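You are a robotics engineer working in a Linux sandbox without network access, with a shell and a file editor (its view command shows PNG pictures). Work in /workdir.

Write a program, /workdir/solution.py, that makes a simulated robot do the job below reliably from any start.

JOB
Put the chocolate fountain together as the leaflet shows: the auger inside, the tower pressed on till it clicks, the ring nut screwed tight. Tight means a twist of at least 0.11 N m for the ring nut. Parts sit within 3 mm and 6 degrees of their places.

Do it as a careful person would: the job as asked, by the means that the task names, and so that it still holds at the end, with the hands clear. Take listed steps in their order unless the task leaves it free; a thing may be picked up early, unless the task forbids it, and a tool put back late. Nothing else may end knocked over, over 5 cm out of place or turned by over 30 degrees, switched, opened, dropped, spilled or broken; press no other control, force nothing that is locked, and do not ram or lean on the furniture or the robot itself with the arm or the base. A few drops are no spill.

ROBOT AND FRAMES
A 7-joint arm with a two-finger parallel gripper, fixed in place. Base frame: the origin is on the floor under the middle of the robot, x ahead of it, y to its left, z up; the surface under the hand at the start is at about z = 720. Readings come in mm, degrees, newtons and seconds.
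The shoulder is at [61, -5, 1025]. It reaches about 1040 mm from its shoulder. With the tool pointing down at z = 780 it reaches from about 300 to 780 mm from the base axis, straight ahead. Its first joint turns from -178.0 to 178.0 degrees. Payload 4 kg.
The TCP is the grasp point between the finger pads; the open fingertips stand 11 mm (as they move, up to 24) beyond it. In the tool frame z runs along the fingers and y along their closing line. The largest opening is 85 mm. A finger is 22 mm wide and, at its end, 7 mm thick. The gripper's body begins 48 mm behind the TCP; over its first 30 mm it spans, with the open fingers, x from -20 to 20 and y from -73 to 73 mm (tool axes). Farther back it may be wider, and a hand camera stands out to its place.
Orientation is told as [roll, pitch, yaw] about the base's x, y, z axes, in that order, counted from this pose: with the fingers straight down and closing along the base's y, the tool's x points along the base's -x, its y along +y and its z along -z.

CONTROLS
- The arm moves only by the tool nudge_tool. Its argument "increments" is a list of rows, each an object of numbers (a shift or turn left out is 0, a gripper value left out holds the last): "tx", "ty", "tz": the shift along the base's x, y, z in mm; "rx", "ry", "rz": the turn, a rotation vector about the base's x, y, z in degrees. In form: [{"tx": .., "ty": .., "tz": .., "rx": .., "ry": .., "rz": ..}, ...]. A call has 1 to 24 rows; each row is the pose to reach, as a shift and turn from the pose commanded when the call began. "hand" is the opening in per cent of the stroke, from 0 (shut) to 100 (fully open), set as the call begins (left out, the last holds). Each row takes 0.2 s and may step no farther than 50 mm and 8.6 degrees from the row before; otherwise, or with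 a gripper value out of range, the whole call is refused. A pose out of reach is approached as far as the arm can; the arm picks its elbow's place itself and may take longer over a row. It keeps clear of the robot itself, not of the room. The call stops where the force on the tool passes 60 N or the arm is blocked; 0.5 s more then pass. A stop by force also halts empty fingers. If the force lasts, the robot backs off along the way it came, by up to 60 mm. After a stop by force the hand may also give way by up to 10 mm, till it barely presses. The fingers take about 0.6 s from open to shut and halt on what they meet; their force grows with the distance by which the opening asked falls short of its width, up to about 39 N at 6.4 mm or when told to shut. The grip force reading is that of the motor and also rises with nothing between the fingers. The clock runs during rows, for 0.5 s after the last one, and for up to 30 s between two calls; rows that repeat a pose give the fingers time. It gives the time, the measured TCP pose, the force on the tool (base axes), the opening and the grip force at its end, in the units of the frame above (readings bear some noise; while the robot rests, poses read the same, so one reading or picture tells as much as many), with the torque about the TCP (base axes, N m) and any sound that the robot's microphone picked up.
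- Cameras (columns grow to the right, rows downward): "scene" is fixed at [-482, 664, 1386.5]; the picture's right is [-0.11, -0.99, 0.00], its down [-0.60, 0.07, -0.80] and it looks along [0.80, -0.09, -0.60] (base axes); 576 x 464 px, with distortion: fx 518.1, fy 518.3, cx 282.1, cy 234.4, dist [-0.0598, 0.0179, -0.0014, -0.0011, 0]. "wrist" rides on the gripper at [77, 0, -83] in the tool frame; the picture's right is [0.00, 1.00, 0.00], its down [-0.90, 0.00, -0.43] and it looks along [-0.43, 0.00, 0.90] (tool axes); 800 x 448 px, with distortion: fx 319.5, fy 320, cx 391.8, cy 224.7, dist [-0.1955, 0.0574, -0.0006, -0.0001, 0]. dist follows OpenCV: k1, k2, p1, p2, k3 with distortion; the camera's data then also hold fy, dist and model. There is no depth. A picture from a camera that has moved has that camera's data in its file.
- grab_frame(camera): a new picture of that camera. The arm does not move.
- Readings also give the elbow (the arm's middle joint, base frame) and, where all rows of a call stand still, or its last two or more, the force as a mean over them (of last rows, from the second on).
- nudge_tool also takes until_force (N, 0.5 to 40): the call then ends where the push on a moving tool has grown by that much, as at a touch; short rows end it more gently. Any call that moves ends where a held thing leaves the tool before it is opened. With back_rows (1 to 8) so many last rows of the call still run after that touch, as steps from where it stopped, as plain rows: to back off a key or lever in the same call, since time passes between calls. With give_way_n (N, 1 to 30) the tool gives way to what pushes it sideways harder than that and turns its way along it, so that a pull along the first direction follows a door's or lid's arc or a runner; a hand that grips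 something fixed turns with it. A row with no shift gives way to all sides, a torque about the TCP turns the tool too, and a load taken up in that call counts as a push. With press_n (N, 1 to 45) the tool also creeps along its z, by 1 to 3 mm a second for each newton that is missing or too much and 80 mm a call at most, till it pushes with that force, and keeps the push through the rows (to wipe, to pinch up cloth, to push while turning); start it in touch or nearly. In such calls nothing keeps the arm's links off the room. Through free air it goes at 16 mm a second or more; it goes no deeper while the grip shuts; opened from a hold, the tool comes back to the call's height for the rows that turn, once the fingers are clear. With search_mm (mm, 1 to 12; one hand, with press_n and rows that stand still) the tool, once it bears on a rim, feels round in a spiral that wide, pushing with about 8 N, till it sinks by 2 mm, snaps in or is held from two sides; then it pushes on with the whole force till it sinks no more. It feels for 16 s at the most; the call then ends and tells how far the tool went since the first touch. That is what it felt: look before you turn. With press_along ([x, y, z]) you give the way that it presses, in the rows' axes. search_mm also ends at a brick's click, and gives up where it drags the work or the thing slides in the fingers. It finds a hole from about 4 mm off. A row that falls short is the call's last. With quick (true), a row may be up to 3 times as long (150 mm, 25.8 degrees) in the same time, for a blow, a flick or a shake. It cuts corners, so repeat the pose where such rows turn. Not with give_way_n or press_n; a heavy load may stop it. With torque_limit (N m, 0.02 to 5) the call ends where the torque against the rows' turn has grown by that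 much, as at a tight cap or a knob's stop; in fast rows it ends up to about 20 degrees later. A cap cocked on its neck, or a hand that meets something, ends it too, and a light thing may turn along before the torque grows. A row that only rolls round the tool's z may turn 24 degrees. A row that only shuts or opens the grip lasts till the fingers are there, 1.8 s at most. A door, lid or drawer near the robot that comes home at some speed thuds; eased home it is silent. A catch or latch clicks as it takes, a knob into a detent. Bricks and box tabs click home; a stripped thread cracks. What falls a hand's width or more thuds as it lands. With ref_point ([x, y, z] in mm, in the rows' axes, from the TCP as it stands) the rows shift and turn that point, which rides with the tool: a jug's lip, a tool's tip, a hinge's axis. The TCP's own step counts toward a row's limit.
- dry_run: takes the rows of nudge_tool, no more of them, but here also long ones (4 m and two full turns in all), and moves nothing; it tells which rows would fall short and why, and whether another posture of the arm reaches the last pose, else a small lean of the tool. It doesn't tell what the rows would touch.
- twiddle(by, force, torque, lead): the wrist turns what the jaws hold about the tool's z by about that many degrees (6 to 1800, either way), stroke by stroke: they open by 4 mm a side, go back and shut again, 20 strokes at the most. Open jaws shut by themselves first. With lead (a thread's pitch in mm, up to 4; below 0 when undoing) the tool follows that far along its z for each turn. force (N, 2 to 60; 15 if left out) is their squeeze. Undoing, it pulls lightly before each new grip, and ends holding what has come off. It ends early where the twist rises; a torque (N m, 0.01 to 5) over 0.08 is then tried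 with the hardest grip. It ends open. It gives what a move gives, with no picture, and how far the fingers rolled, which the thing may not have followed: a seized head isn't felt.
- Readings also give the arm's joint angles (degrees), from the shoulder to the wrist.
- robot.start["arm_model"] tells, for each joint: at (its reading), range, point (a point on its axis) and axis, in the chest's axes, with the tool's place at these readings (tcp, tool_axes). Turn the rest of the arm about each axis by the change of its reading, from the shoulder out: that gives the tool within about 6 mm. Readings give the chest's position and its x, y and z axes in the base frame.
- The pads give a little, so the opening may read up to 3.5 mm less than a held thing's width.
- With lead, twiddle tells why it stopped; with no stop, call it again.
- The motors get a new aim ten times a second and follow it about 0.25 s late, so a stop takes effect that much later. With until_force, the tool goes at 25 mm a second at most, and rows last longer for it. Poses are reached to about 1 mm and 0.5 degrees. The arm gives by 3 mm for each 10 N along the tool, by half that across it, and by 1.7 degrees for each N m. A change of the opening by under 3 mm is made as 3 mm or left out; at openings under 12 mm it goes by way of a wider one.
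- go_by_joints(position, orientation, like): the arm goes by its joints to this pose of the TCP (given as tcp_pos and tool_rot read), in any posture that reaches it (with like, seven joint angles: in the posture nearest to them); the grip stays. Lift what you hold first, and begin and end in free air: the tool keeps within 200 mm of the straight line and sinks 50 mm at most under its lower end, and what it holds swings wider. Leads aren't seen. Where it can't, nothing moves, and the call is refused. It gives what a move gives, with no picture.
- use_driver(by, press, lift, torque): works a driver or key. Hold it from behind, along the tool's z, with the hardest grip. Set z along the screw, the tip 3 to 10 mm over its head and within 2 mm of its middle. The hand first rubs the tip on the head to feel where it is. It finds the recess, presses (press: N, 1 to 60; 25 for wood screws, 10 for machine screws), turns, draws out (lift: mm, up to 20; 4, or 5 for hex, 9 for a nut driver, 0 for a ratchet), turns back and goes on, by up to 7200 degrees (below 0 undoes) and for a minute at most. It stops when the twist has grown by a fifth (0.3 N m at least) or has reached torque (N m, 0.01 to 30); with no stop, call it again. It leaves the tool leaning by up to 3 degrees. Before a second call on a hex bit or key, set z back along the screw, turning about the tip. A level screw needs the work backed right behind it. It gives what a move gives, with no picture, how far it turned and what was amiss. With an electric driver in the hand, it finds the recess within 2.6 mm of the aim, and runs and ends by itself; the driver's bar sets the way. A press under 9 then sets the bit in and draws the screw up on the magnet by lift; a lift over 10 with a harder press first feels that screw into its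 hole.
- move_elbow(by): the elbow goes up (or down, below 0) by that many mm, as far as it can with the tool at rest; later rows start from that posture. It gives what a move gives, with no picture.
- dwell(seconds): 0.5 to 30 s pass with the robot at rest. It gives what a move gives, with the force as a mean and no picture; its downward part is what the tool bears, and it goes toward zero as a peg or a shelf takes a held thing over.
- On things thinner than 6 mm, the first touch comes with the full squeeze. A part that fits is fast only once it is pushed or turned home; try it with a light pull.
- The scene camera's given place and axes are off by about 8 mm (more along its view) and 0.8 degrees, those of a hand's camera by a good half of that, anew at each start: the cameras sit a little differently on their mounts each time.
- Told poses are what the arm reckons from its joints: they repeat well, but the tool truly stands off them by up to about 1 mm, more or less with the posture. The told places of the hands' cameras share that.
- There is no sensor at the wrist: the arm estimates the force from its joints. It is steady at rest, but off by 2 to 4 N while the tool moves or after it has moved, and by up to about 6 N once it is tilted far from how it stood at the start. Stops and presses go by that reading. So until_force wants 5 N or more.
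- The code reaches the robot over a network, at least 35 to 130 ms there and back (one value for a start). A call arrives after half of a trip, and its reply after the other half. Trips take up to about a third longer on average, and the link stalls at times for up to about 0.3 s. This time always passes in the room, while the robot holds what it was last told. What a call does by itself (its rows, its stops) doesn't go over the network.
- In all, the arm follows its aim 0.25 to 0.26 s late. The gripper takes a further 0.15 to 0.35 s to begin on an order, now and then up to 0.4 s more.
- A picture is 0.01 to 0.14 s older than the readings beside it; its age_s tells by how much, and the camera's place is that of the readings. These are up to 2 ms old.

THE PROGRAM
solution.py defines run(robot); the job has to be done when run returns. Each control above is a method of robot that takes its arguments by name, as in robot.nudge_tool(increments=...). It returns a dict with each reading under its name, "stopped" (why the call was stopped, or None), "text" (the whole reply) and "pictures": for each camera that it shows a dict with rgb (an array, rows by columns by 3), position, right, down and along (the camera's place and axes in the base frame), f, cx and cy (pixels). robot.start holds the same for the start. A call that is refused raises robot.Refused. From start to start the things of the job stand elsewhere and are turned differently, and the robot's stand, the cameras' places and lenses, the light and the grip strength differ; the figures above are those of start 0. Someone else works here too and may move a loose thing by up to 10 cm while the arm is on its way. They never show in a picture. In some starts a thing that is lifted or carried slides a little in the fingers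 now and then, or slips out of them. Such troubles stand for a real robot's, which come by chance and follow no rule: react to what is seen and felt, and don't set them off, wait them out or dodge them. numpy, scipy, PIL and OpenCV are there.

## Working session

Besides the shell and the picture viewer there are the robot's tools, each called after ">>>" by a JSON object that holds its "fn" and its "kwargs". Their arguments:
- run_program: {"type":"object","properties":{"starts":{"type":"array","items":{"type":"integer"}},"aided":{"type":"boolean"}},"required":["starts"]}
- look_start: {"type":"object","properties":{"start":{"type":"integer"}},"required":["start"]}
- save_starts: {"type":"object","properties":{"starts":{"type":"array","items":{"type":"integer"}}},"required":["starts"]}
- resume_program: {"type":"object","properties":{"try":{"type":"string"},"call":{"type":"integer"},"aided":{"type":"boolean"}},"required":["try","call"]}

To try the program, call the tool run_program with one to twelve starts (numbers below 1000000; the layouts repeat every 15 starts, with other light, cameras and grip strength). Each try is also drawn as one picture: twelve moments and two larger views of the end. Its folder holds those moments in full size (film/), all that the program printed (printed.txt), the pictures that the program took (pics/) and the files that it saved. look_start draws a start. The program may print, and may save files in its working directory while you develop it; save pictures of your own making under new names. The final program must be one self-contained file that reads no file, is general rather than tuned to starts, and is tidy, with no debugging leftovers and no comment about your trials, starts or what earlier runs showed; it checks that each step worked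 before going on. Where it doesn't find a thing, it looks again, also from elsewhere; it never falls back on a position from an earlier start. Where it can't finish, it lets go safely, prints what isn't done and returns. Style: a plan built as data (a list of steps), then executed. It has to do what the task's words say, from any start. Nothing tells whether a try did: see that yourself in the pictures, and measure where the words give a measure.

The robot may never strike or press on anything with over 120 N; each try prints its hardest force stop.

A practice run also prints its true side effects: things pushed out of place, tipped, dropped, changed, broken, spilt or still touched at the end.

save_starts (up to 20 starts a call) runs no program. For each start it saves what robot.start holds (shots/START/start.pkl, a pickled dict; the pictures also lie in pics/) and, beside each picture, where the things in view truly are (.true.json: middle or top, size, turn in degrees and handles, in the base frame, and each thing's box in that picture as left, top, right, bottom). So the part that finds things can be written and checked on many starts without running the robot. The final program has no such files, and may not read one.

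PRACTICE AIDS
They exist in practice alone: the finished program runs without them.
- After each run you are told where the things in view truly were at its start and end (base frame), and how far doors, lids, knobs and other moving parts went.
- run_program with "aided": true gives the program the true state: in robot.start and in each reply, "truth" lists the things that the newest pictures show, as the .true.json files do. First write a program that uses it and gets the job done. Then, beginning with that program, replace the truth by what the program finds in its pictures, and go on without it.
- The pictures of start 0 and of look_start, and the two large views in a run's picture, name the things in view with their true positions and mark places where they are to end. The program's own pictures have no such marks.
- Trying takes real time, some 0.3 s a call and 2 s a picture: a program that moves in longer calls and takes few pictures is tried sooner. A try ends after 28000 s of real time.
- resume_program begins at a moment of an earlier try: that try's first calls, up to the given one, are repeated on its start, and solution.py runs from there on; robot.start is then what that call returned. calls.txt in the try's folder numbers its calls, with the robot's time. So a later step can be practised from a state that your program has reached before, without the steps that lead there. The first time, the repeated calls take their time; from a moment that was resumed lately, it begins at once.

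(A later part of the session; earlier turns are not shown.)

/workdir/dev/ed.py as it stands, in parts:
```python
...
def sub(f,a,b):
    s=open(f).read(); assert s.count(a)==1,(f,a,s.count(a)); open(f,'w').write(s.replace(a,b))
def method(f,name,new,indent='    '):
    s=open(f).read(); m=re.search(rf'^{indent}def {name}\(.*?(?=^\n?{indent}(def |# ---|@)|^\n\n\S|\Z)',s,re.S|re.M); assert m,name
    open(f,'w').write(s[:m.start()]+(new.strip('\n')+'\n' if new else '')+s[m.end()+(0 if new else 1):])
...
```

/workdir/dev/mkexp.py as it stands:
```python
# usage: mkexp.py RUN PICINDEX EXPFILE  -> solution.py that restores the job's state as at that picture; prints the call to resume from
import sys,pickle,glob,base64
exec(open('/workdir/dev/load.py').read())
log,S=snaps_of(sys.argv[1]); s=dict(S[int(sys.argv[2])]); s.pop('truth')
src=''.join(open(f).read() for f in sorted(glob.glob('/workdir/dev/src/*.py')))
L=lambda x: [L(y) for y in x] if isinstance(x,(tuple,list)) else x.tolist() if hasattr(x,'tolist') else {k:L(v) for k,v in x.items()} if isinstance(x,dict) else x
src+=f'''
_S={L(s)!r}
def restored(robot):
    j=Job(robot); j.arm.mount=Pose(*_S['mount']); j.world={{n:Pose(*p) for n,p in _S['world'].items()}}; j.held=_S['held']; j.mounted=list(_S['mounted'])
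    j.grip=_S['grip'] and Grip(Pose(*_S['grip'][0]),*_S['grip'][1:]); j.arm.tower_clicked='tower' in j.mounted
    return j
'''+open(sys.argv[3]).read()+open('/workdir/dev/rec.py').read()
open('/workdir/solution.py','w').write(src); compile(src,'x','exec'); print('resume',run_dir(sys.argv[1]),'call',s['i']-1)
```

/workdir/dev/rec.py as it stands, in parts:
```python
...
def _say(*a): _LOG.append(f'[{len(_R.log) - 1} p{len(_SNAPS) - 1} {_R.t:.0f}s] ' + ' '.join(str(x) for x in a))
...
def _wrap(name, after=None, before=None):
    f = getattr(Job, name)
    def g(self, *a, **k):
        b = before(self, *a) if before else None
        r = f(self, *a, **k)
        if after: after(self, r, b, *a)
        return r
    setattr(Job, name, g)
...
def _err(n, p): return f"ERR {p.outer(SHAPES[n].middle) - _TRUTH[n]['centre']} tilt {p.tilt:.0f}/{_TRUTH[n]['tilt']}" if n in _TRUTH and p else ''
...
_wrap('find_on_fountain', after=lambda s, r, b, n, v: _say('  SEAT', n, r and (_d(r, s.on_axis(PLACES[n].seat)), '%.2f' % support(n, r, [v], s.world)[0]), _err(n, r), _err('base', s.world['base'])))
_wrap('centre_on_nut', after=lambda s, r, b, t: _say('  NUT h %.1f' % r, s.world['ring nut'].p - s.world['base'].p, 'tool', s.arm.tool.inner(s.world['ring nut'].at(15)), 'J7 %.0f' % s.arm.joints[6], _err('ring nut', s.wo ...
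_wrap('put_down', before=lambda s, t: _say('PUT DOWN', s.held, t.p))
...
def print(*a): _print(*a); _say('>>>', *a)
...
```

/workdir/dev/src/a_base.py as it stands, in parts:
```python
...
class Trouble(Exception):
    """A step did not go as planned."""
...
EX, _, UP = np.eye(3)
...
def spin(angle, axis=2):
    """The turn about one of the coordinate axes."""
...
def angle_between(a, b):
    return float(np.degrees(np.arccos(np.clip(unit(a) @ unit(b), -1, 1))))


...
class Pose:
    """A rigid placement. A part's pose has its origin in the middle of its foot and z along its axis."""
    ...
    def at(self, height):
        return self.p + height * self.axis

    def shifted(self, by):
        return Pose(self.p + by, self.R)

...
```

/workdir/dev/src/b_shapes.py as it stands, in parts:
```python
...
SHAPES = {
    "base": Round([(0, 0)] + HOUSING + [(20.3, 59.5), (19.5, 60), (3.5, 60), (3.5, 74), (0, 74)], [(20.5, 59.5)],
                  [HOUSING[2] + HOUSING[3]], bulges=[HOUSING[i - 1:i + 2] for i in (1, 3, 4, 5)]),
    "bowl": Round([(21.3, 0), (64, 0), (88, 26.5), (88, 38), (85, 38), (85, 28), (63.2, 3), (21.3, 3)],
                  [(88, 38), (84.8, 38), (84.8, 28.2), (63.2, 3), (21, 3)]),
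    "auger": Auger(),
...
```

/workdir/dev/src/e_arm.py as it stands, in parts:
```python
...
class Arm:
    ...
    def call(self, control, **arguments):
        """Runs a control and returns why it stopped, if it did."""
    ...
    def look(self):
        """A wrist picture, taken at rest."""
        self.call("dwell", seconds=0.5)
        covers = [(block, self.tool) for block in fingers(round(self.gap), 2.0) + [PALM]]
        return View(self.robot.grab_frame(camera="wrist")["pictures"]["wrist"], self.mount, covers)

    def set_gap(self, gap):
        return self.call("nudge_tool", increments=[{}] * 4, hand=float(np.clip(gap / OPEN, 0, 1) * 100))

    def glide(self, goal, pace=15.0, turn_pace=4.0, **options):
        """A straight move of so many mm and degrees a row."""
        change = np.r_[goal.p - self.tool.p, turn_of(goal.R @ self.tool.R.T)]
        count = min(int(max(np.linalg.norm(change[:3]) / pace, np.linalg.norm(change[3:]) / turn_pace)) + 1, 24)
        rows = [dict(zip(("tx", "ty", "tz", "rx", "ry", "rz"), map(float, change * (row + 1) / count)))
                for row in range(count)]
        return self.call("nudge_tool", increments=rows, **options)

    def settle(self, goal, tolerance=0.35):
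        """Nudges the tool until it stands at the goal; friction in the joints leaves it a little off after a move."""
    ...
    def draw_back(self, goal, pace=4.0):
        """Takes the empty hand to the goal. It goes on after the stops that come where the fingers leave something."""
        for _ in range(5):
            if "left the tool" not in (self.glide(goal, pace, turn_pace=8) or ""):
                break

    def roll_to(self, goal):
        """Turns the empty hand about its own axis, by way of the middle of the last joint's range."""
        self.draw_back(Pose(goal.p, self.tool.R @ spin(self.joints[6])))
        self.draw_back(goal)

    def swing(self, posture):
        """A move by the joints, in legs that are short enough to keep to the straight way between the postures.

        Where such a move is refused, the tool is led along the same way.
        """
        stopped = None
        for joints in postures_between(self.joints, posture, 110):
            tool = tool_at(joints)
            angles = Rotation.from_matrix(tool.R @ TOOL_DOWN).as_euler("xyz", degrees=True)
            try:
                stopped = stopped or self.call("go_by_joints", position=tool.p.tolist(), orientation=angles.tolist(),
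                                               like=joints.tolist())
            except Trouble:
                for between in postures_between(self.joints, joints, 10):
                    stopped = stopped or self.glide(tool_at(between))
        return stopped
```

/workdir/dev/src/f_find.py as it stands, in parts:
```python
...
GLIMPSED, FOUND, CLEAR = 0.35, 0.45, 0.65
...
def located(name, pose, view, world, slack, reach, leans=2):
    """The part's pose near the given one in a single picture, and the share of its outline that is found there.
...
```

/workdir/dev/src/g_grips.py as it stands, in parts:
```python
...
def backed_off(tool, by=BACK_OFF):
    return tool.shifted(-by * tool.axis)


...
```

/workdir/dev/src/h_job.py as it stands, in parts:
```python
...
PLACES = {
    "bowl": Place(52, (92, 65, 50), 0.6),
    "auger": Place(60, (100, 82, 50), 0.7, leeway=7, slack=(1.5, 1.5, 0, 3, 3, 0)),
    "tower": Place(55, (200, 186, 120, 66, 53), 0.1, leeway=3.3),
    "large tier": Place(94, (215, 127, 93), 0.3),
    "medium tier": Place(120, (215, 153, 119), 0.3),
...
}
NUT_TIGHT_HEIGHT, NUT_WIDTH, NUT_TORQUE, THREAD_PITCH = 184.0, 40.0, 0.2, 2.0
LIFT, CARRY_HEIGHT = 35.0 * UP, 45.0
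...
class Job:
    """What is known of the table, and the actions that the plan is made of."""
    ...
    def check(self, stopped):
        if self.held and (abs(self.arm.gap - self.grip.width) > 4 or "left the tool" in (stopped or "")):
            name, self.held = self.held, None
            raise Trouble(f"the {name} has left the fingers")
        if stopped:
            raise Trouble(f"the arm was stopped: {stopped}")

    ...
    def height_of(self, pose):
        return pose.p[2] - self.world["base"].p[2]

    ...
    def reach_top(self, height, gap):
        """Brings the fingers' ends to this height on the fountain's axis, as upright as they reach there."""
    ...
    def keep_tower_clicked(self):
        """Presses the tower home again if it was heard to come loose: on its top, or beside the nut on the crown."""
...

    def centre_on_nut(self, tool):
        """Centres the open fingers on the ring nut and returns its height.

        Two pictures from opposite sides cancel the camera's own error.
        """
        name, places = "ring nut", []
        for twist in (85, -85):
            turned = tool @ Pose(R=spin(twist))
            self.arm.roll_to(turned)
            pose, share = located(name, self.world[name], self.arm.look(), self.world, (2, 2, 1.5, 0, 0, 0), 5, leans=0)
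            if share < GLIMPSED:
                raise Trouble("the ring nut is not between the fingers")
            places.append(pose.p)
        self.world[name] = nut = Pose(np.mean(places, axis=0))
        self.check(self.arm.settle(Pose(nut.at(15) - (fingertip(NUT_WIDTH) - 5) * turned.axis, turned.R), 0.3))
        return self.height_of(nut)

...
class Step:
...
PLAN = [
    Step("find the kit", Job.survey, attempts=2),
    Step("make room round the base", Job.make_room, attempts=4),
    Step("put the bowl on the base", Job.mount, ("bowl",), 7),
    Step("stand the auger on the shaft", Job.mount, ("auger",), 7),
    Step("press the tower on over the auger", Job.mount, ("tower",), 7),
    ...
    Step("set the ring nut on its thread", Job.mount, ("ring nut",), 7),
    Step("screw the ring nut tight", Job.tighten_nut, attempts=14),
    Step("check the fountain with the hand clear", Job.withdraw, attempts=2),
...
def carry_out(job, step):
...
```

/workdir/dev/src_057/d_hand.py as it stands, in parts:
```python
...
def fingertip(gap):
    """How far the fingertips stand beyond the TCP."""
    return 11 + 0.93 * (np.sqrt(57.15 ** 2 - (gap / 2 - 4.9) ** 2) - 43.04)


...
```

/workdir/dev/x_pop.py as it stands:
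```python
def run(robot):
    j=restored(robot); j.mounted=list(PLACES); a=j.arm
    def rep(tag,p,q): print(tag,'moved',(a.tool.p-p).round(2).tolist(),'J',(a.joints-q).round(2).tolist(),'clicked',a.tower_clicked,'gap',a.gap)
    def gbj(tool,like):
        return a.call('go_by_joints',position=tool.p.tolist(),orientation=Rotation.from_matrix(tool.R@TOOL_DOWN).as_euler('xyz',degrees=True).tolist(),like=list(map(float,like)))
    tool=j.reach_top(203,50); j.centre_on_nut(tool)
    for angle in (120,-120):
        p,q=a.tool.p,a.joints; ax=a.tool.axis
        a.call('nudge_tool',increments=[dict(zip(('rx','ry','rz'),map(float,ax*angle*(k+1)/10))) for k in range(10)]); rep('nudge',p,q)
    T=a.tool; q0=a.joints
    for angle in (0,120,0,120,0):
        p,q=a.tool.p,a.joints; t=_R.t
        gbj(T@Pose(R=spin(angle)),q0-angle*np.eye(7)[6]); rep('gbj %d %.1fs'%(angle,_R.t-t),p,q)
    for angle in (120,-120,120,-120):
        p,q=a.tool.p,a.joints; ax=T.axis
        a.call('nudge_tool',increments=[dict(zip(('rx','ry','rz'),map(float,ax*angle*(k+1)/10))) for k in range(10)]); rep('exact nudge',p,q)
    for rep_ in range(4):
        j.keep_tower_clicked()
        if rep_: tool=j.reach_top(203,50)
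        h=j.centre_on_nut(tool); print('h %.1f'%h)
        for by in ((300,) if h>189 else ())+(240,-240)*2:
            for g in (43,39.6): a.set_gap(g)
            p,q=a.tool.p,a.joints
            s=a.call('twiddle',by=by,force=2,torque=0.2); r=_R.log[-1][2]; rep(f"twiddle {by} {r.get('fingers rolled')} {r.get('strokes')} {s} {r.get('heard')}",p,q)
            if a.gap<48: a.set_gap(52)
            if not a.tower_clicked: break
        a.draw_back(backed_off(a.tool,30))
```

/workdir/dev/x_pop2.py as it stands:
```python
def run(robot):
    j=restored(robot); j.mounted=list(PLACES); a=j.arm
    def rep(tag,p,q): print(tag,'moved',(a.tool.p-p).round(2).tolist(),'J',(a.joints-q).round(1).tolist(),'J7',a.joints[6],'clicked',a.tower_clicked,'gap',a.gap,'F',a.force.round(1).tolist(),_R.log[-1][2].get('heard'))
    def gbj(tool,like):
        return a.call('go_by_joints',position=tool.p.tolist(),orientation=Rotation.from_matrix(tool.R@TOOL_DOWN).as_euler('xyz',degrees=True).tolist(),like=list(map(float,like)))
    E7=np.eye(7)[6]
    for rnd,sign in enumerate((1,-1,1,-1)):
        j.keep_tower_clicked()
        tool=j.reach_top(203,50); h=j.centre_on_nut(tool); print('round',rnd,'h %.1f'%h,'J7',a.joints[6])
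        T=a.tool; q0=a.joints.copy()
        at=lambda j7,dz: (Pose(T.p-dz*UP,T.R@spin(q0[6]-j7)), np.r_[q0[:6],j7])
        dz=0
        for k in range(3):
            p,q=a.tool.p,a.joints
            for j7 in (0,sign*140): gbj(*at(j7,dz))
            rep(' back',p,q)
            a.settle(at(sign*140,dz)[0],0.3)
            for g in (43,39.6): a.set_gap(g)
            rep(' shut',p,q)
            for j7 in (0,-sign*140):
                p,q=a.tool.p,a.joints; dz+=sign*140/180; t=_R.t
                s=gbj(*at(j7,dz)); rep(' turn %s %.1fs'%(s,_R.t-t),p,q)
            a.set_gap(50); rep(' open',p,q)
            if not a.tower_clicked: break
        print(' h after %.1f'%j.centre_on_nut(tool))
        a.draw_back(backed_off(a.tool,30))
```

```bash
cd /workdir && cat > dev/x_pop3.py <<'EOF'
def run(robot):
    j=restored(robot); j.mounted=list(PLACES); a=j.arm
    def rep(tag,p): print(tag,'moved',(a.tool.p-p).round(1).tolist(),'J7',a.joints[6],'clicked',a.tower_clicked,'F',a.force.round(1).tolist(),_R.log[-1][2].get('heard'))
    def roll(angle,dz=0,**kw):
        n=int(abs(angle)/15)+1; ax=a.tool.axis
        return a.call('nudge_tool',increments=[dict(zip(('rx','ry','rz','tz'),map(float,np.r_[ax*angle,dz]*(k+1)/n))) for k in range(n)],**kw)
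    for rnd,(press,sign) in enumerate(((3,1),(5,-1),(8,1),(15,-1),(22,1))):
        j.keep_tower_clicked()
        tool=j.reach_top(203,50); h=j.centre_on_nut(tool); print('round',rnd,'press',press,'h %.1f'%h,'J7',a.joints[6])
        nut=j.world['ring nut']; T=a.tool
        top=lambda R,dz: Pose(nut.at(22+dz)-fingertip(30)*T.axis,R)
        a.glide(top(T.R,4),pace=4); a.set_gap(30)
        for k in range(3):
            p=a.tool.p
            a.roll_to(top(T.R@spin(T_j7(a,T,sign)),4)) if False else None
            roll(a.joints[6]); roll(-sign*80)
            a.settle(top(a.tool.R,1),0.3); p=a.tool.p
            a.call('nudge_tool',increments=[{}]*5,press_n=press); rep(' press',p)
            s=roll(sign*160,press_n=press); rep(' turn %s'%s,p)
            a.glide(a.tool.shifted((4+0.3*press)*UP),pace=3)
            if not a.tower_clicked: break
        a.set_gap(50); a.glide(Pose(T.p,a.tool.R),pace=4)
        print(' h after %.1f'%j.centre_on_nut(tool),[ (t['name'],t.get('middle'),t.get('turn')) for t in (_R.log[-1][2].get('truth') or []) if 'nut' in t['name']])
        a.draw_back(backed_off(a.tool,30))
EOF
python3 dev/mkexp.py 061_start1010 58 dev/x_pop3.py; cat dev/rec.py
```

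```text
resume /workdir/runs/061_start1010 call 359


# ---- practice recorder
import pickle as _pickle, traceback as _tb, time as _time
np.set_printoptions(suppress=True, precision=1, linewidth=200)
_LOG, _SNAPS, _TRUTH = [], [], {}
_NAMES = {'fountain base': 'base', 'fountain bowl': 'bowl', 'fountain tower': 'tower', 'chocolate fountain kit board': 'board', 'chocolate fountain leaflet': 'leaflet'}
def _say(*a): _LOG.append(f'[{len(_R.log) - 1} p{len(_SNAPS) - 1} {_R.t:.0f}s] ' + ' '.join(str(x) for x in a))
def _lean(rep): return {k: rep[k] for k in rep.keys() if k not in ('pictures', 'arm_model')}
class _Rec:
    def __init__(s, robot):
        s._r = robot; s.start = robot.start; s.Refused = robot.Refused; s.log = [('start', {}, _lean(robot.start))]; s.t = 0
    def __getattr__(s, name):
        def f(**kw):
            try: rep = getattr(s._r, name)(**kw)
            except s.Refused as e:
                s.log.append((name, kw, str(e))); _say('REFUSED', name, e); raise
            s.log.append((name, kw, _lean(rep))); s.t = rep.get('time', s.t)
            if name == 'grab_frame':
                _TRUTH.clear(); _TRUTH.update({_NAMES.get(t['name'], t['name']): t for t in rep.get('truth') or []})
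                j = _JOB[0]; P = lambda p: (p.p, p.R)
                _SNAPS.append(dict(i=len(s.log) - 1, cam=kw['camera'], world={n: P(p) for n, p in j.world.items()}, held=j.held, mounted=list(j.mounted),
                                   grip=j.grip and (P(j.grip.tool), j.grip.width, j.grip.opening, j.grip.cost), mount=P(j.arm.mount), tool=P(j.arm.tool), gap=j.arm.gap, joints=j.arm.joints, truth=dict(_TRUTH)))
            if rep.get('heard') or rep.get('stopped') or name == 'twiddle':
                _say(name, 'heard', rep.get('heard'), '|', (rep.get('stopped') or '').replace('the force on the tool changed by as much as was asked', 'TOUCH').split('; the commanded')[0][:110], rep.get('tcp_pos'), rep.get('ft_force'), rep.get('finger_gap'), rep.get('fingers rolled', ''))
            return rep
        return f
_JOB = []
def _wrap(name, after=None, before=None):
    f = getattr(Job, name)
    def g(self, *a, **k):
        b = before(self, *a) if before else None
        r = f(self, *a, **k)
        if after: after(self, r, b, *a)
        return r
    setattr(Job, name, g)
def _d(a, b): return f'{a.p - b.p} {angle_between(a.axis, b.axis):.1f}deg'
def _sh(n, s): return '%.2f' % support(n, s.world[n], [_V[0]], s.world)[0]
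_V = [None]; _look = Arm.look
def _lk(s): _V[0] = _look(s); return _V[0]
Arm.look = _lk
def _err(n, p): return f"ERR {p.outer(SHAPES[n].middle) - _TRUTH[n]['centre']} tilt {p.tilt:.0f}/{_TRUTH[n]['tilt']}" if n in _TRUTH and p else ''
_wrap('__init__', before=lambda s, r: _JOB.insert(0, s))
_wrap('take', before=lambda s, n, h: _say('TAKE', n, 'cost %.0f' % h.cost, 'lean %.0f' % angle_between(h.tool.axis, -UP), 'open', h.grip.opening, joints_for(h.tool).round()), after=lambda s, r, b, n, h: _say('  gap', s.grip.width))
_wrap('look_closely', before=lambda s, n: s.world[n], after=lambda s, r, b, n: _say('  close look', _sh(n, s), _d(s.world[n], b), _err(n, s.world[n])))
def _mg(s, r, b, v):
    t = s.arm.tool.shifted(v.drift); p = t @ s.grip.tool.inverse()
    _say('  grip', _d(s.grip.tool.inverse(), b.inverse()), 'sup %.2f' % support(s.held, p, [v], s.world)[0], 'at', p.p - s.world['base'].p, 'tilt %.1f' % p.tilt, _err(s.held, p))
_wrap('measure_grip', before=lambda s, v: s.grip.tool, after=_mg)
def _at(s): p = s.arm.tool @ s.grip.tool.inverse(); return p.p - s.world['base'].p
_low = Job.lower
def _lower(s, a, e, o, *m, **k):
    b = _at(s) - o; r = _low(s, a, e, o, *m, **k); _say('  lower', b, '->', _at(s) - o, 'F', s.arm.force); return r
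Job.lower = _lower
_wrap('find_on_fountain', after=lambda s, r, b, n, v: _say('  SEAT', n, r and (_d(r, s.on_axis(PLACES[n].seat)), '%.2f' % support(n, r, [v], s.world)[0]), _err(n, r), _err('base', s.world['base'])))
_wrap('centre_on_nut', after=lambda s, r, b, t: _say('  NUT h %.1f' % r, s.world['ring nut'].p - s.world['base'].p, 'tool', s.arm.tool.inner(s.world['ring nut'].at(15)), 'J7 %.0f' % s.arm.joints[6], _err('ring nut', s.world['ring nut'])))
_wrap('put_down', before=lambda s, t: _say('PUT DOWN', s.held, t.p))
_wrap('find_missing', before=lambda s: [n for n in PLACES if n not in s.world], after=lambda s, r, b: b and _say('SEARCHED', {n: n in s.world and (s.world[n].outer(SHAPES[n].middle).round().tolist(), round(s.world[n].tilt)) for n in b}))
_run = run; _print = print
def print(*a): _print(*a); _say('>>>', *a)
def run(robot):
    global _R
    _R = _Rec(robot); t0 = _time.process_time()
    try: _run(_R)
    except Exception: print(_tb.format_exc())
    finally:
        _say('CPU %.0f s' % (_time.process_time() - t0))
        open('log.txt', 'w').write('\n'.join(_LOG) + '\n')
        _pickle.dump((_R.log, _SNAPS), open('snaps.pkl', 'wb'))
```

>>> {"fn": "resume_program", "kwargs": {"try": "061_start1010", "call": 359, "aided": true}}

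```text
start 1010: the program ran to its end; ended at 1035 s after 309 calls; force stops 0; side effects: none; picture: runs/065_start1010/film.png
truly, at the start (base frame, mm): crown middle [436.0, 473.0, 731.0], turned -171.0 degrees; fountain bowl middle [621.0, 379.0, 745.0], turned -13.0 degrees; auger middle [620.0, 20.0, 787.0], turned -90.0 degrees; large tier middle [408.0, -83.0, 739.0], turned -85.0 degrees; medium tier middle [445.0, 290.0, 739.0], turned -90.0 degrees; small tier middle [436.0, 97.0, 739.0], turned -21.0 degrees; fountain tower middle [556.0, -118.0, 748.0], turned 9.0 degrees; ring nut middle [590.0, -30.0, 737.0], turned 169.0 degrees; fountain base middle [575.0, 170.0, 763.0], turned -90.0 degrees; chocolate fountain kit board middle [530.0, 170.0, 730.0], turned -90.0 degrees
truly, at the end (base frame, mm): crown middle [576.0, 171.0, 912.0], turned 159.0 degrees; fountain bowl middle [576.0, 171.0, 797.0], turned -56.0 degrees; auger middle [575.0, 171.0, 847.0], turned -70.0 degrees; large tier middle [576.0, 170.0, 834.0], turned -85.0 degrees; medium tier middle [576.0, 171.0, 860.0], turned -90.0 degrees; small tier middle [576.0, 171.0, 886.0], turned 20.0 degrees; fountain tower middle [576.0, 170.0, 854.0], turned -69.0 degrees; ring nut middle [576.0, 170.0, 925.0], turned 163.0 degrees; fountain base middle [575.0, 170.0, 763.0], turned -90.0 degrees; chocolate fountain kit board middle [530.0, 170.0, 730.0], turned -90.0 degrees; chocolate fountain leaflet middle [871.0, 163.0, 853.0], turned -95.0 degrees
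round 0 press 3 h 190.1 J7 74.7
 press moved [0.4, 0.3, -2.2] J7 79.5 clicked True F [-1.0, 0.8, 2.6] None
 turn None moved [0.1, -0.4, -3.0] J7 -63.4 clicked True F [0.8, -2.7, 3.4] None
 press moved [0.3, -0.2, -2.6] J7 63.3 clicked True F [-0.6, -1.7, 3.4] None
 turn None moved [0.3, -0.1, -3.4] J7 -79.7 clicked True F [1.0, -2.4, 2.8] None
 press moved [-0.4, -0.3, -3.2] J7 59.2 clicked True F [0.6, -1.3, 3.8] None
 turn None moved [-0.3, -0.1, -4.0] J7 -82.7 clicked True F [-1.7, -2.9, 3.9] None
 h after 187.8 [('ring nut', None, None)]
round 1 press 5 h 187.8 J7 75.0
 press moved [0.0, -0.4, -2.0] J7 -62.6 clicked True F [-1.4, -0.9, 5.3] None
 turn None moved [-0.1, 0.8, -1.0] J7 79.5 clicked True F [-1.4, -0.5, 4.9] None
 press moved [0.3, -0.2, -1.1] J7 -56.3 clicked True F [-0.3, -2.1, 5.9] None
 turn None moved [0.3, 1.1, -0.3] J7 84.8 clicked True F [-1.1, -1.0, 4.6] None
 press moved [-0.6, -0.2, -0.1] J7 -51.0 clicked True F [1.4, -3.0, 4.5] None
 turn None moved [0.0, 0.1, 0.4] J7 88.7 clicked True F [2.2, -2.2, 3.9] None
 h after 189.8 [('ring nut', None, None)]
round 2 press 8 h 189.8 J7 75.2
 press moved [0.5, 0.3, -1.7] J7 79.4 clicked True F [-1.1, -1.9, 7.4] None
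 turn None moved [1.6, -0.5, -2.5] J7 -63.3 clicked True F [0.8, -1.9, 7.5] None
 press moved [0.5, -0.9, -2.7] J7 64.1 clicked True F [-1.6, -1.9, 7.6] None
 turn None moved [2.1, -0.2, -4.0] J7 -78.5 clicked True F [1.6, 0.5, 7.4] None
 press moved [-0.3, 0.0, -3.7] J7 61.0 clicked True F [-0.4, -1.7, 7.4] None
 turn None moved [0.4, -0.9, -4.8] J7 -80.9 clicked True F [2.1, -1.6, 7.2] None
 h after 187.4 [('ring nut', None, None)]
round 3 press 15 h 187.6 J7 74.9
 press moved [0.6, 0.4, -1.6] J7 -62.2 clicked True F [-2.0, -1.1, 15.5] None
 turn None moved [0.0, 1.4, -0.6] J7 79.8 clicked True F [-3.0, -0.6, 16.9] None
 press moved [0.9, -0.2, -2.0] J7 -56.8 clicked True F [-3.5, -2.7, 15.1] None
 turn None moved [0.5, 2.0, -1.1] J7 83.7 clicked True F [-4.2, -1.3, 16.3] None
 press moved [0.6, 0.3, -1.9] J7 -52.3 clicked True F [-3.1, -2.0, 16.2] None
 turn None moved [0.8, 0.5, -1.4] J7 87.7 clicked True F [-1.1, -2.6, 16.7] None
 h after 188.4 [('ring nut', None, None)]
round 4 press 22 h 188.3 J7 75.0
 press moved [0.5, 0.4, -2.4] J7 79.4 clicked True F [-2.6, -2.8, 21.5] None
 turn None moved [1.5, -1.3, -3.1] J7 -62.8 clicked False F [-1.6, -3.4, 20.5] pop
 h after 187.5 [('ring nut', None, None)]
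```

```bash
cd /workdir && python3 - <<'EOF'
import pickle
log,S=pickle.load(open('runs/065_start1010/snaps.pkl','rb'))
for i,(n,kw,r) in enumerate(log):
    if n=='nudge_tool' and 'press_n' in kw: print(i,kw['press_n'],len(kw['increments']),r['time'],r['torque'],r['ft_force'],r['tool_rot'],r['stopped'])
print(log[20][2]['text'])
EOF
cat dev/x_tight.py; grep -n "def fingertip" -A6 dev/src/d_hand.py; grep -n "def hand_turn" -A8 dev/src/*.py;  grep -n "def backed_off" -A4 dev/src/*.py; cat dev/ed.py dev/sum.sh
```

```text
30 3 5 608.5 [0.01, -0.15, 0.08] [-1.0, 0.8, 2.6] [0.3, -0.2, -71.5] None
31 3 11 613.2 [0.36, -0.02, -0.05] [0.8, -2.7, 3.4] [-0.4, 0.3, 128.1] None
40 3 5 623.2 [0.45, 0.06, 0.01] [-0.6, -1.7, 3.4] [0.4, -0.2, -88.4] None
41 3 11 628.0 [0.44, 0.16, -0.06] [1.0, -2.4, 2.8] [-0.2, 0.5, 111.2] None
50 3 5 638.2 [0.28, 0.32, -0.01] [0.6, -1.3, 3.8] [0.4, -0.1, -88.9] None
51 3 11 642.9 [0.27, -0.13, -0.02] [-1.7, -2.9, 3.9] [-0.3, 0.2, 111.0] None
97 5 5 709.5 [0.13, -0.15, 0.04] [-1.4, -0.9, 5.3] [0.1, -0.3, 127.3] None
98 5 11 714.2 [0.36, 0.09, -0.05] [-1.4, -0.5, 4.9] [0.2, 0.2, -72.6] None
103 5 5 721.2 [0.48, 0.07, 0.08] [-0.3, -2.1, 5.9] [-0.4, -0.1, 127.9] None
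104 5 11 726.0 [0.33, -0.08, -0.04] [-1.1, -1.0, 4.6] [0.4, 0.0, -72.1] None
110 5 5 733.8 [0.5, 0.14, 0.17] [1.4, -3.0, 4.5] [-0.2, 0.4, 122.8] None
111 5 11 738.6 [0.46, 0.05, -0.02] [2.2, -2.2, 3.9] [0.7, -0.4, -77.3] None
156 8 5 803.2 [0.32, 0.04, -0.06] [-1.1, -1.9, 7.4] [0.4, 0.2, -72.0] None
157 8 11 808.0 [0.42, 0.0, 0.13] [0.8, -1.9, 7.5] [-0.7, 0.4, 128.0] None
166 8 5 818.0 [0.37, 0.13, -0.03] [-1.6, -1.9, 7.6] [0.3, 0.3, -88.2] None
167 8 11 822.9 [0.2, 0.12, -0.01] [1.6, 0.5, 7.4] [-0.9, -0.2, 111.5] None
176 8 5 833.2 [0.32, 0.23, -0.04] [-0.4, -1.7, 7.4] [0.2, 0.3, -89.8] None
177 8 11 838.0 [0.27, 0.38, 0.05] [2.1, -1.6, 7.2] [-0.9, -0.2, 110.3] None
223 15 5 903.8 [0.16, 0.34, 0.02] [-2.0, -1.1, 15.5] [-0.4, -0.1, 127.8] None
224 15 11 908.6 [0.23, 0.33, 0.02] [-3.0, -0.6, 16.9] [0.8, 0.3, -71.9] None
233 15 5 918.9 [0.16, 0.13, 0.11] [-3.5, -2.7, 15.1] [-1.2, 0.0, 128.3] None
234 15 11 923.7 [0.27, 0.13, -0.01] [-4.2, -1.3, 16.3] [1.2, 0.2, -71.9] None
241 15 5 932.5 [0.39, 0.43, 0.04] [-3.1, -2.0, 16.2] [-1.0, 0.0, 124.6] None
242 15 11 937.3 [0.34, 0.36, 0.03] [-1.1, -2.6, 16.7] [1.0, 0.5, -75.6] None
291 22 5 1004.8 [0.28, 0.26, 0.15] [-2.6, -2.8, 21.5] [0.2, 0.4, -72.2] None
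292 22 11 1010.2 [0.36, 0.41, 0.11] [-1.6, -3.4, 20.5] [-1.1, 0.0, 127.6] None
time: 596.1
tcp_pos: [573.7, 170.3, 949.1]
tool_rot: [0.0, -0.1, -76.8]
ft_force: [-0.2, -1.5, 1.6]
torque: [0.4, 0.05, -0.06]
finger_gap: 50.1
grip_force: 0.0
joint angles: [6.4, 37.8, -21.8, 73.6, 14.0, 71.2, 74.7]
elbow: [315.1, 22.9, 1359.1]
joints allow a turn about the tool's z of: [300.0, -130.0]
chest position: [0.0, -0.1, 1024.8]
chest axes: [[1.0, 0.0, 0.0], [0.0, 1.0, 0.0], [0.0, 0.0, 1.0]]
def run(robot):
    j=restored(robot)
    def yaws():
        j.arm.look(); return {n:_TRUTH[n]['yaw'] for n in ('ring nut','tower','base') if n in _TRUTH}
    j.mounted=list(PLACES); j.arm.tower_clicked=True
    print('before',yaws())
    for by,torque in ((40,0.13),(-40,0.11)):
        j.keep_tower_clicked()
        tool=j.reach_top(NUT_TIGHT_HEIGHT+15,NUT_WIDTH+10); h=j.centre_on_nut(tool)
        for gap in (NUT_WIDTH+3,NUT_WIDTH-.4): j.arm.set_gap(gap)
        s=j.arm.call('twiddle',by=by,force=2,torque=torque,lead=2 if by>0 else -2)
        j.arm.set_gap(55); j.arm.draw_back(backed_off(j.arm.tool,30)); j.go_to_view(*FOUNTAIN_VIEW)
        print(by,torque,'h %.1f'%h,s,'clicked',j.arm.tower_clicked,yaws())
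14:def fingertip(gap):
15-    """How far the fingertips stand beyond the TCP."""
16-    return 11 + 0.93 * (np.sqrt(57.15 ** 2 - (gap / 2 - 4.9) ** 2) - 43.04)
17-
18-
19-@lru_cache(None)
20-def fingers(gap, margin=0.0):
dev/src/d_hand.py:86:def hand_turn(heading, lean):
dev/src/d_hand.py-87-    """The tool's axes with its camera toward heading and its fingers leaning that way from straight down."""
dev/src/d_hand.py-88-    return spin(heading) @ spin(-lean, 1) @ spin(180, 0)
dev/src/d_hand.py-89-
dev/src/d_hand.py-90-
dev/src/d_hand.py-91-def distance_of(points, world, without=(), cap=40.0):
dev/src/d_hand.py-92-    """The least distance between the points and the world's bodies."""
dev/src/d_hand.py-93-    least = cap
dev/src/d_hand.py-94-    for shape, pose in bodies_of(world, without):
dev/src/g_grips.py:106:def backed_off(tool, by=BACK_OFF):
dev/src/g_grips.py-107-    return tool.shifted(-by * tool.axis)
dev/src/g_grips.py-108-
dev/src/g_grips.py-109-
dev/src/g_grips.py-110-def strain(joints):
import re
def sub(f,a,b):
    s=open(f).read(); assert s.count(a)==1,(f,a,s.count(a)); open(f,'w').write(s.replace(a,b))
def method(f,name,new,indent='    '):
    s=open(f).read(); m=re.search(rf'^{indent}def {name}\(.*?(?=^\n?{indent}(def |# ---|@)|^\n\n\S|\Z)',s,re.S|re.M); assert m,name
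    open(f,'w').write(s[:m.start()]+(new.strip('\n')+'\n' if new else '')+s[m.end()+(0 if new else 1):])
def func(f,name,new):
    s=open(f).read(); m=re.search(rf'^def {name}\(.*?(?=^\n\n\S|\Z)',s,re.S|re.M); assert m,name
    open(f,'w').write(s[:m.start()]+(new.strip('\n')+'\n' if new else '')+s[m.end()+(0 if new else 2):])
A,B,C,D,E,F,G,H=[f'/workdir/dev/src/{n}.py' for n in 'a_base b_shapes c_vision d_hand e_arm f_find g_grips h_job'.split()]; R='/workdir/dev/rec.py'
# usage: sum.sh RUN  -> the notable lines of each try's log
for d in /workdir/runs/$1_*; do echo "== $(basename $d)"; grep -E ">>>|\]  (pop|[a-mo-r]|[t-z])[a-z]*( \||$)|REFUSED|SEARCHED|PUT DOWN|CPU|DROP|Error|_Stop" $d/log.txt | grep -v "tower has come loose" | sed 's/nudge_tool heard//; s/the commanded.*//; s/ | .*//; s/>>> [a-z ]*: />>> /' | cut -c1-150 | head -${2:-22}; done
```

```bash
cd /workdir && python3 - <<'EOF'
import pickle,glob,numpy as np
# lean of the tool in the twiddles of each aided run
for d in sorted(glob.glob('runs/058_*')+glob.glob('runs/061_*')):
    log,S=pickle.load(open(d+'/snaps.pkl','rb'))
    tw=[(i,r) for i,(n,kw,r) in enumerate(log) if n=='twiddle' and not isinstance(r,str)]
    i0=tw[0][0]; k=max(k for k,s in enumerate(S) if s['i']<i0)
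    s=S[k]; ax=s['tool'][1][:,2]
    print(d,'layout',int(d.split('start')[1])%15,'base r %.0f'%np.hypot(*(s['world']['base'][0][:2]-[61,-5])),'lean %.1f'%np.degrees(np.arccos(-ax[2])),'twiddles',len(tw),'pops',sum('pop' in str(r.get('heard')) for n,kw,r in log if not isinstance(r,str)),'pic',k-2,'call',S[k-2]['i']-1)
EOF
```

```text
runs/058_start77 layout 2 base r 528 lean 0.3 twiddles 7 pops 5 pic 59 call 369
runs/058_start78 layout 3 base r 711 lean 3.0 twiddles 11 pops 1 pic 66 call 388
runs/058_start79 layout 4 base r 639 lean 0.3 twiddles 8 pops 3 pic 67 call 403
runs/058_start80 layout 5 base r 543 lean 0.2 twiddles 8 pops 3 pic 65 call 382
runs/058_start81 layout 6 base r 561 lean 0.2 twiddles 6 pops 3 pic 62 call 378
runs/058_start82 layout 7 base r 645 lean 0.2 twiddles 5 pops 2 pic 58 call 367
runs/058_start83 layout 8 base r 543 lean 0.0 twiddles 7 pops 4 pic 63 call 360
runs/058_start84 layout 9 base r 597 lean 0.3 twiddles 5 pops 2 pic 61 call 380
runs/058_start85 layout 10 base r 608 lean 0.2 twiddles 4 pops 1 pic 63 call 386
runs/058_start86 layout 11 base r 608 lean 0.2 twiddles 6 pops 3 pic 66 call 421
runs/061_start1001 layout 11 base r 609 lean 0.3 twiddles 6 pops 3 pic 66 call 372
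runs/061_start1002 layout 12 base r 627 lean 0.2 twiddles 7 pops 4 pic 70 call 407
runs/061_start1003 layout 13 base r 645 lean 0.4 twiddles 9 pops 5 pic 64 call 393
runs/061_start1004 layout 14 base r 560 lean 0.3 twiddles 7 pops 4 pic 65 call 387
runs/061_start1005 layout 0 base r 689 lean 0.1 twiddles 12 pops 8 pic 77 call 418
runs/061_start1006 layout 1 base r 609 lean 0.4 twiddles 9 pops 5 pic 73 call 455
runs/061_start1007 layout 2 base r 528 lean 0.1 twiddles 6 pops 4 pic 59 call 365
runs/061_start1008 layout 3 base r 709 lean 2.0 twiddles 11 pops 1 pic 66 call 419
runs/061_start1009 layout 4 base r 638 lean 0.1 twiddles 5 pops 3 pic 58 call 346
runs/061_start1010 layout 5 base r 543 lean 0.3 twiddles 6 pops 2 pic 58 call 359
runs/061_start1011 layout 6 base r 559 lean 0.1 twiddles 7 pops 4 pic 62 call 394
runs/061_start1012 layout 7 base r 646 lean 0.2 twiddles 5 pops 3 pic 79 call 444
```

```bash
cd /workdir && cp -r dev/src dev/src_058 && python3 - <<'EOF'
exec(open('dev/ed.py').read())
sub(H,'''    def centre_on_nut(self, tool):''','''    def find_nut(self):
        name = "ring nut"
        pose, share = located(name, self.world[name], self.arm.look(), self.world, (2, 2, 1.5, 0, 0, 0), 5, leans=0)
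        if share < GLIMPSED:
            raise Trouble("the ring nut is not at the fingers")
        return pose

    def run_nut_down(self):
        """Spins the ring nut down its thread with the fingers' ends on its top, where they don't unclick the tower.

        What they leave undone is made up for when the nut is tightened.
        """
        self.keep_tower_clicked()
        name = "ring nut"
        tool = self.reach_top(self.height_of(self.world[name]) + SHAPES[name].height + 4, NUT_WIDTH - 10)
        for _ in range(7):
            self.arm.roll_to(tool @ Pose(R=spin(-STROKE)))
            self.check(self.arm.settle(tool @ Pose(R=spin(-STROKE))))
            for twist in (0, STROKE, STROKE):
                self.check(self.arm.roll_pressed(twist, 5))
            self.arm.draw_back(Pose(tool.p, self.arm.tool.R))
            self.world[name] = self.find_nut()
            if self.height_of(self.world[name]) < NUT_TIGHT_HEIGHT + 0.3:
                break

    def centre_on_nut(self, tool):''')
method(H,'centre_on_nut','''
    def centre_on_nut(self, tool):
        """Centres the open fingers on the ring nut and returns its height.

        Two pictures from opposite sides cancel the camera's own error.
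        """
        places = []
        for twist in (85, -85):
            turned = tool @ Pose(R=spin(twist))
            self.arm.roll_to(turned)
            places.append(self.find_nut().p)
        self.world["ring nut"] = nut = Pose(np.mean(places, axis=0))
        self.check(self.arm.settle(Pose(nut.at(15) - (fingertip(NUT_WIDTH) - 5) * turned.axis, turned.R), 0.3))
        return self.height_of(nut)
''')
sub(H,'''NUT_TIGHT_HEIGHT, NUT_WIDTH, NUT_TORQUE, THREAD_PITCH = 184.0, 40.0, 0.2, 2.0''','''NUT_TIGHT_HEIGHT, NUT_WIDTH, NUT_TORQUE, THREAD_PITCH, STROKE = 184.0, 40.0, 0.2, 2.0, 135.0''')
sub(H,'''    Step("screw the ring nut tight"''','''    Step("run the ring nut down", Job.run_nut_down),
    Step("screw the ring nut tight"''')
sub(E,'''    def swing(self, posture):''','''    def roll_pressed(self, angle, force):
        """Turns the hand about its own axis while it pushes along it."""
        rows = [dict(zip(("rx", "ry", "rz"), map(float, part * self.tool.axis))) for part in np.linspace(0, angle, 10)]
        return self.call("nudge_tool", increments=rows[1:], press_n=force)

    def swing(self, posture):''')
sub(R,"_wrap('put_down'","_wrap('find_nut', after=lambda s, r, b: _say('  nut at', r.p - s.world['base'].p, 'lean %.1f' % angle_between(s.arm.tool.axis, -UP), 'J', s.arm.joints, _err('ring nut', r)))\n_wrap('put_down'")
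EOF
cat > dev/x_nut.py <<'EOF'
def run(robot):
    j=restored(robot); j.mounted=list(PLACES)
    for step in PLAN[-3:]: print(step.aim, carry_out(j,step))
EOF
python3 dev/mkexp.py 061_start1010 58 dev/x_nut.py; grep -n "^def spin" -A6 dev/src/a_base.py
```

```text
resume /workdir/runs/061_start1010 call 359
41:def spin(angle, axis=2):
42-    """The turn about one of the coordinate axes."""
43-    c, s = np.cos(np.radians(angle)), np.sin(np.radians(angle))
44-    i, j = (axis + 1) % 3, (axis + 2) % 3
45-    matrix = np.eye(3)
46-    matrix[i, i], matrix[i, j], matrix[j, i], matrix[j, j] = c, -s, s, c
47-    return matrix
```

>>> {"fn": "resume_program", "kwargs": {"try": "061_start1010", "call": 359, "aided": true}}

```text
start 1010: the program ran to its end; ended at 774 s after 104 calls; force stops 0; side effects: none; picture: runs/066_start1010/film.png
truly, at the start (base frame, mm): crown middle [436.0, 473.0, 731.0], turned -171.0 degrees; fountain bowl middle [621.0, 379.0, 745.0], turned -13.0 degrees; auger middle [620.0, 20.0, 787.0], turned -90.0 degrees; large tier middle [408.0, -83.0, 739.0], turned -85.0 degrees; medium tier middle [445.0, 290.0, 739.0], turned -90.0 degrees; small tier middle [436.0, 97.0, 739.0], turned -21.0 degrees; fountain tower middle [556.0, -118.0, 748.0], turned 9.0 degrees; ring nut middle [590.0, -30.0, 737.0], turned 169.0 degrees; fountain base middle [575.0, 170.0, 763.0], turned -90.0 degrees; chocolate fountain kit board middle [530.0, 170.0, 730.0], turned -90.0 degrees
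truly, at the end (base frame, mm): crown middle [576.0, 171.0, 912.0], turned 159.0 degrees; fountain bowl middle [575.0, 171.0, 797.0], turned -56.0 degrees; auger middle [575.0, 170.0, 847.0], turned -70.0 degrees; large tier middle [576.0, 170.0, 833.0], turned -85.0 degrees; medium tier middle [576.0, 171.0, 859.0], turned -90.0 degrees; small tier middle [576.0, 170.0, 885.0], turned 20.0 degrees; fountain tower middle [576.0, 170.0, 854.0], turned -69.0 degrees; ring nut middle [576.0, 170.0, 921.0], turned 141.0 degrees; fountain base middle [575.0, 170.0, 763.0], turned -90.0 degrees; chocolate fountain kit board middle [530.0, 170.0, 730.0], turned -90.0 degrees
run the ring nut down True
screw the ring nut tight True
check the fountain with the hand clear True
```

```bash
cd /workdir && cut -c1-200 runs/066_*/log.txt
```

```text
[19 p1 600s]   nut at [ -0.3   0.2 188.6] lean 0.6 J [  34.7   37.1   31.1   73.4  -19.5   74.7 -120.3] ERR [-1.7  0.8  0.7] tilt 0/0
[27 p2 622s]   nut at [ -0.5  -0.  187.1] lean 0.8 J [  35.3   36.4   30.9   74.3  -18.7   73.4 -121.1] ERR [-1.9  0.6  1.2] tilt 0/0
[35 p3 643s]   nut at [ -0.4   0.  185.6] lean 1.0 J [  35.1   36.3   30.6   74.5  -18.8   73.2 -121. ] ERR [-1.8  0.7  0.7] tilt 0/0
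[48 p4 668s]   nut at [ -0.3  -0.  184.4] lean 0.1 J [  34.8   37.    30.6   73.4  -18.6   74.6 -121.2] ERR [-1.7  0.6  0.5] tilt 0/0
[57 p5 691s]   nut at [ -0.6   0.3 183.7] lean 0.4 J [  35.1   36.9   30.7   73.5  -18.5   74.1 -121.1] ERR [-2.   0.9  0.8] tilt 0/0
[57 p5 691s] >>> run the ring nut down True
[73 p7 716s]   nut at [ -0.4   0.2 183.8] lean 0.4 J [ 29.6  36.2  20.2  75.6 -12.5  70.  -75.4] ERR [-2.   0.6  0.8] tilt 0/0
[77 p8 724s]   nut at [  0.4  -0.1 183.8] lean 0.1 J [  6.3  37.9 -21.7  73.9  13.8  70.8  74.8] ERR [-1.2  0.3  0.8] tilt 0/0
[82 p8 728s]   NUT h 183.8 [ -0.    0.1 183.8] tool [-0.9 -0.4 16.5] J7 75 ERR [-1.6  0.5  0.8] tilt 0/0
[85 p8 742s] twiddle heard None | the twist at the wrist rose to the torque asked for [575.5, 171.5, 943.0] [-0.6, -1.9, 0.5] 57.9 2.0
[89 p9 749s]   nut at [ -0.4   0.1 183.7] lean 0.3 J [ 28.7  36.7  19.1  74.6 -12.2  70.9 -75.7] ERR [-2.   0.5  0.7] tilt 0/0
[93 p10 756s]   nut at [  0.1   0.1 183.7] lean 0.1 J [  6.   38.1 -22.5  73.7  14.5  71.   74.4] ERR [-1.4  0.6  0.7] tilt 0/0
[98 p10 760s]   NUT h 183.7 [ -0.1   0.1 183.7] tool [ 0.2 -0.2 16.5] J7 75 ERR [-1.7  0.6  0.7] tilt 0/0
[99 p10 762s] >>> screw the ring nut tight True
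[104 p11 774s] >>> check the fountain with the hand clear True
[104 p11 774s] CPU 7 s
```

```bash
cd /workdir && python3 dev/mkexp.py 061_start1008 66 dev/x_nut.py
```

```text
resume /workdir/runs/061_start1008 call 419
```

>>> {"fn": "resume_program", "kwargs": {"try": "061_start1008", "call": 419, "aided": true}}

```text
start 1008: the program ran to its end; ended at 2061 s after 839 calls; force stops 0; side effects: none; picture: runs/067_start1008/film.png
truly, at the start (base frame, mm): crown middle [-5.0, 730.0, 731.0], turned -94.0 degrees; fountain bowl middle [141.0, 813.0, 745.0], turned -45.0 degrees; auger middle [424.0, 594.0, 787.0], turned -45.0 degrees; large tier middle [445.0, 405.0, 739.0], turned -161.0 degrees; medium tier middle [110.0, 661.0, 739.0], turned -45.0 degrees; small tier middle [269.0, 453.0, 739.0], turned 110.0 degrees; fountain tower middle [506.0, 563.0, 748.0], turned -55.0 degrees; ring nut middle [385.0, 529.0, 737.0], turned 75.0 degrees
truly, at the end (base frame, mm): crown middle [286.0, 669.0, 912.0], turned -37.0 degrees; fountain bowl middle [286.0, 669.0, 797.0], turned -84.0 degrees; auger middle [287.0, 669.0, 847.0], turned -31.0 degrees; large tier middle [287.0, 669.0, 834.0], turned 28.0 degrees; medium tier middle [287.0, 668.0, 860.0], turned 13.0 degrees; small tier middle [287.0, 668.0, 886.0], turned -43.0 degrees; fountain tower middle [287.0, 669.0, 854.0], turned -32.0 degrees; ring nut middle [287.0, 669.0, 921.0], turned 110.0 degrees; fountain base middle [287.0, 669.0, 763.0], turned -46.0 degrees; chocolate fountain kit board middle [255.0, 637.0, 730.0], turned -45.0 degrees
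run the ring nut down True
screw the ring nut tight: the tower has come loose
screw the ring nut tight: the tower has come loose
screw the ring nut tight: the tower has come loose
screw the ring nut tight: the tower has come loose
screw the ring nut tight: the tower has come loose
screw the ring nut tight: the tower has come loose
screw the ring nut tight: the tower has come loose
screw the ring nut tight: the tower has come loose
screw the ring nut tight: the tower has come loose
screw the ring nut tight: the tower has come loose
screw the ring nut tight: the tower has come loose
screw the ring nut tight: the tower has come loose
screw the ring nut tight True
check the fountain with the hand clear True
```

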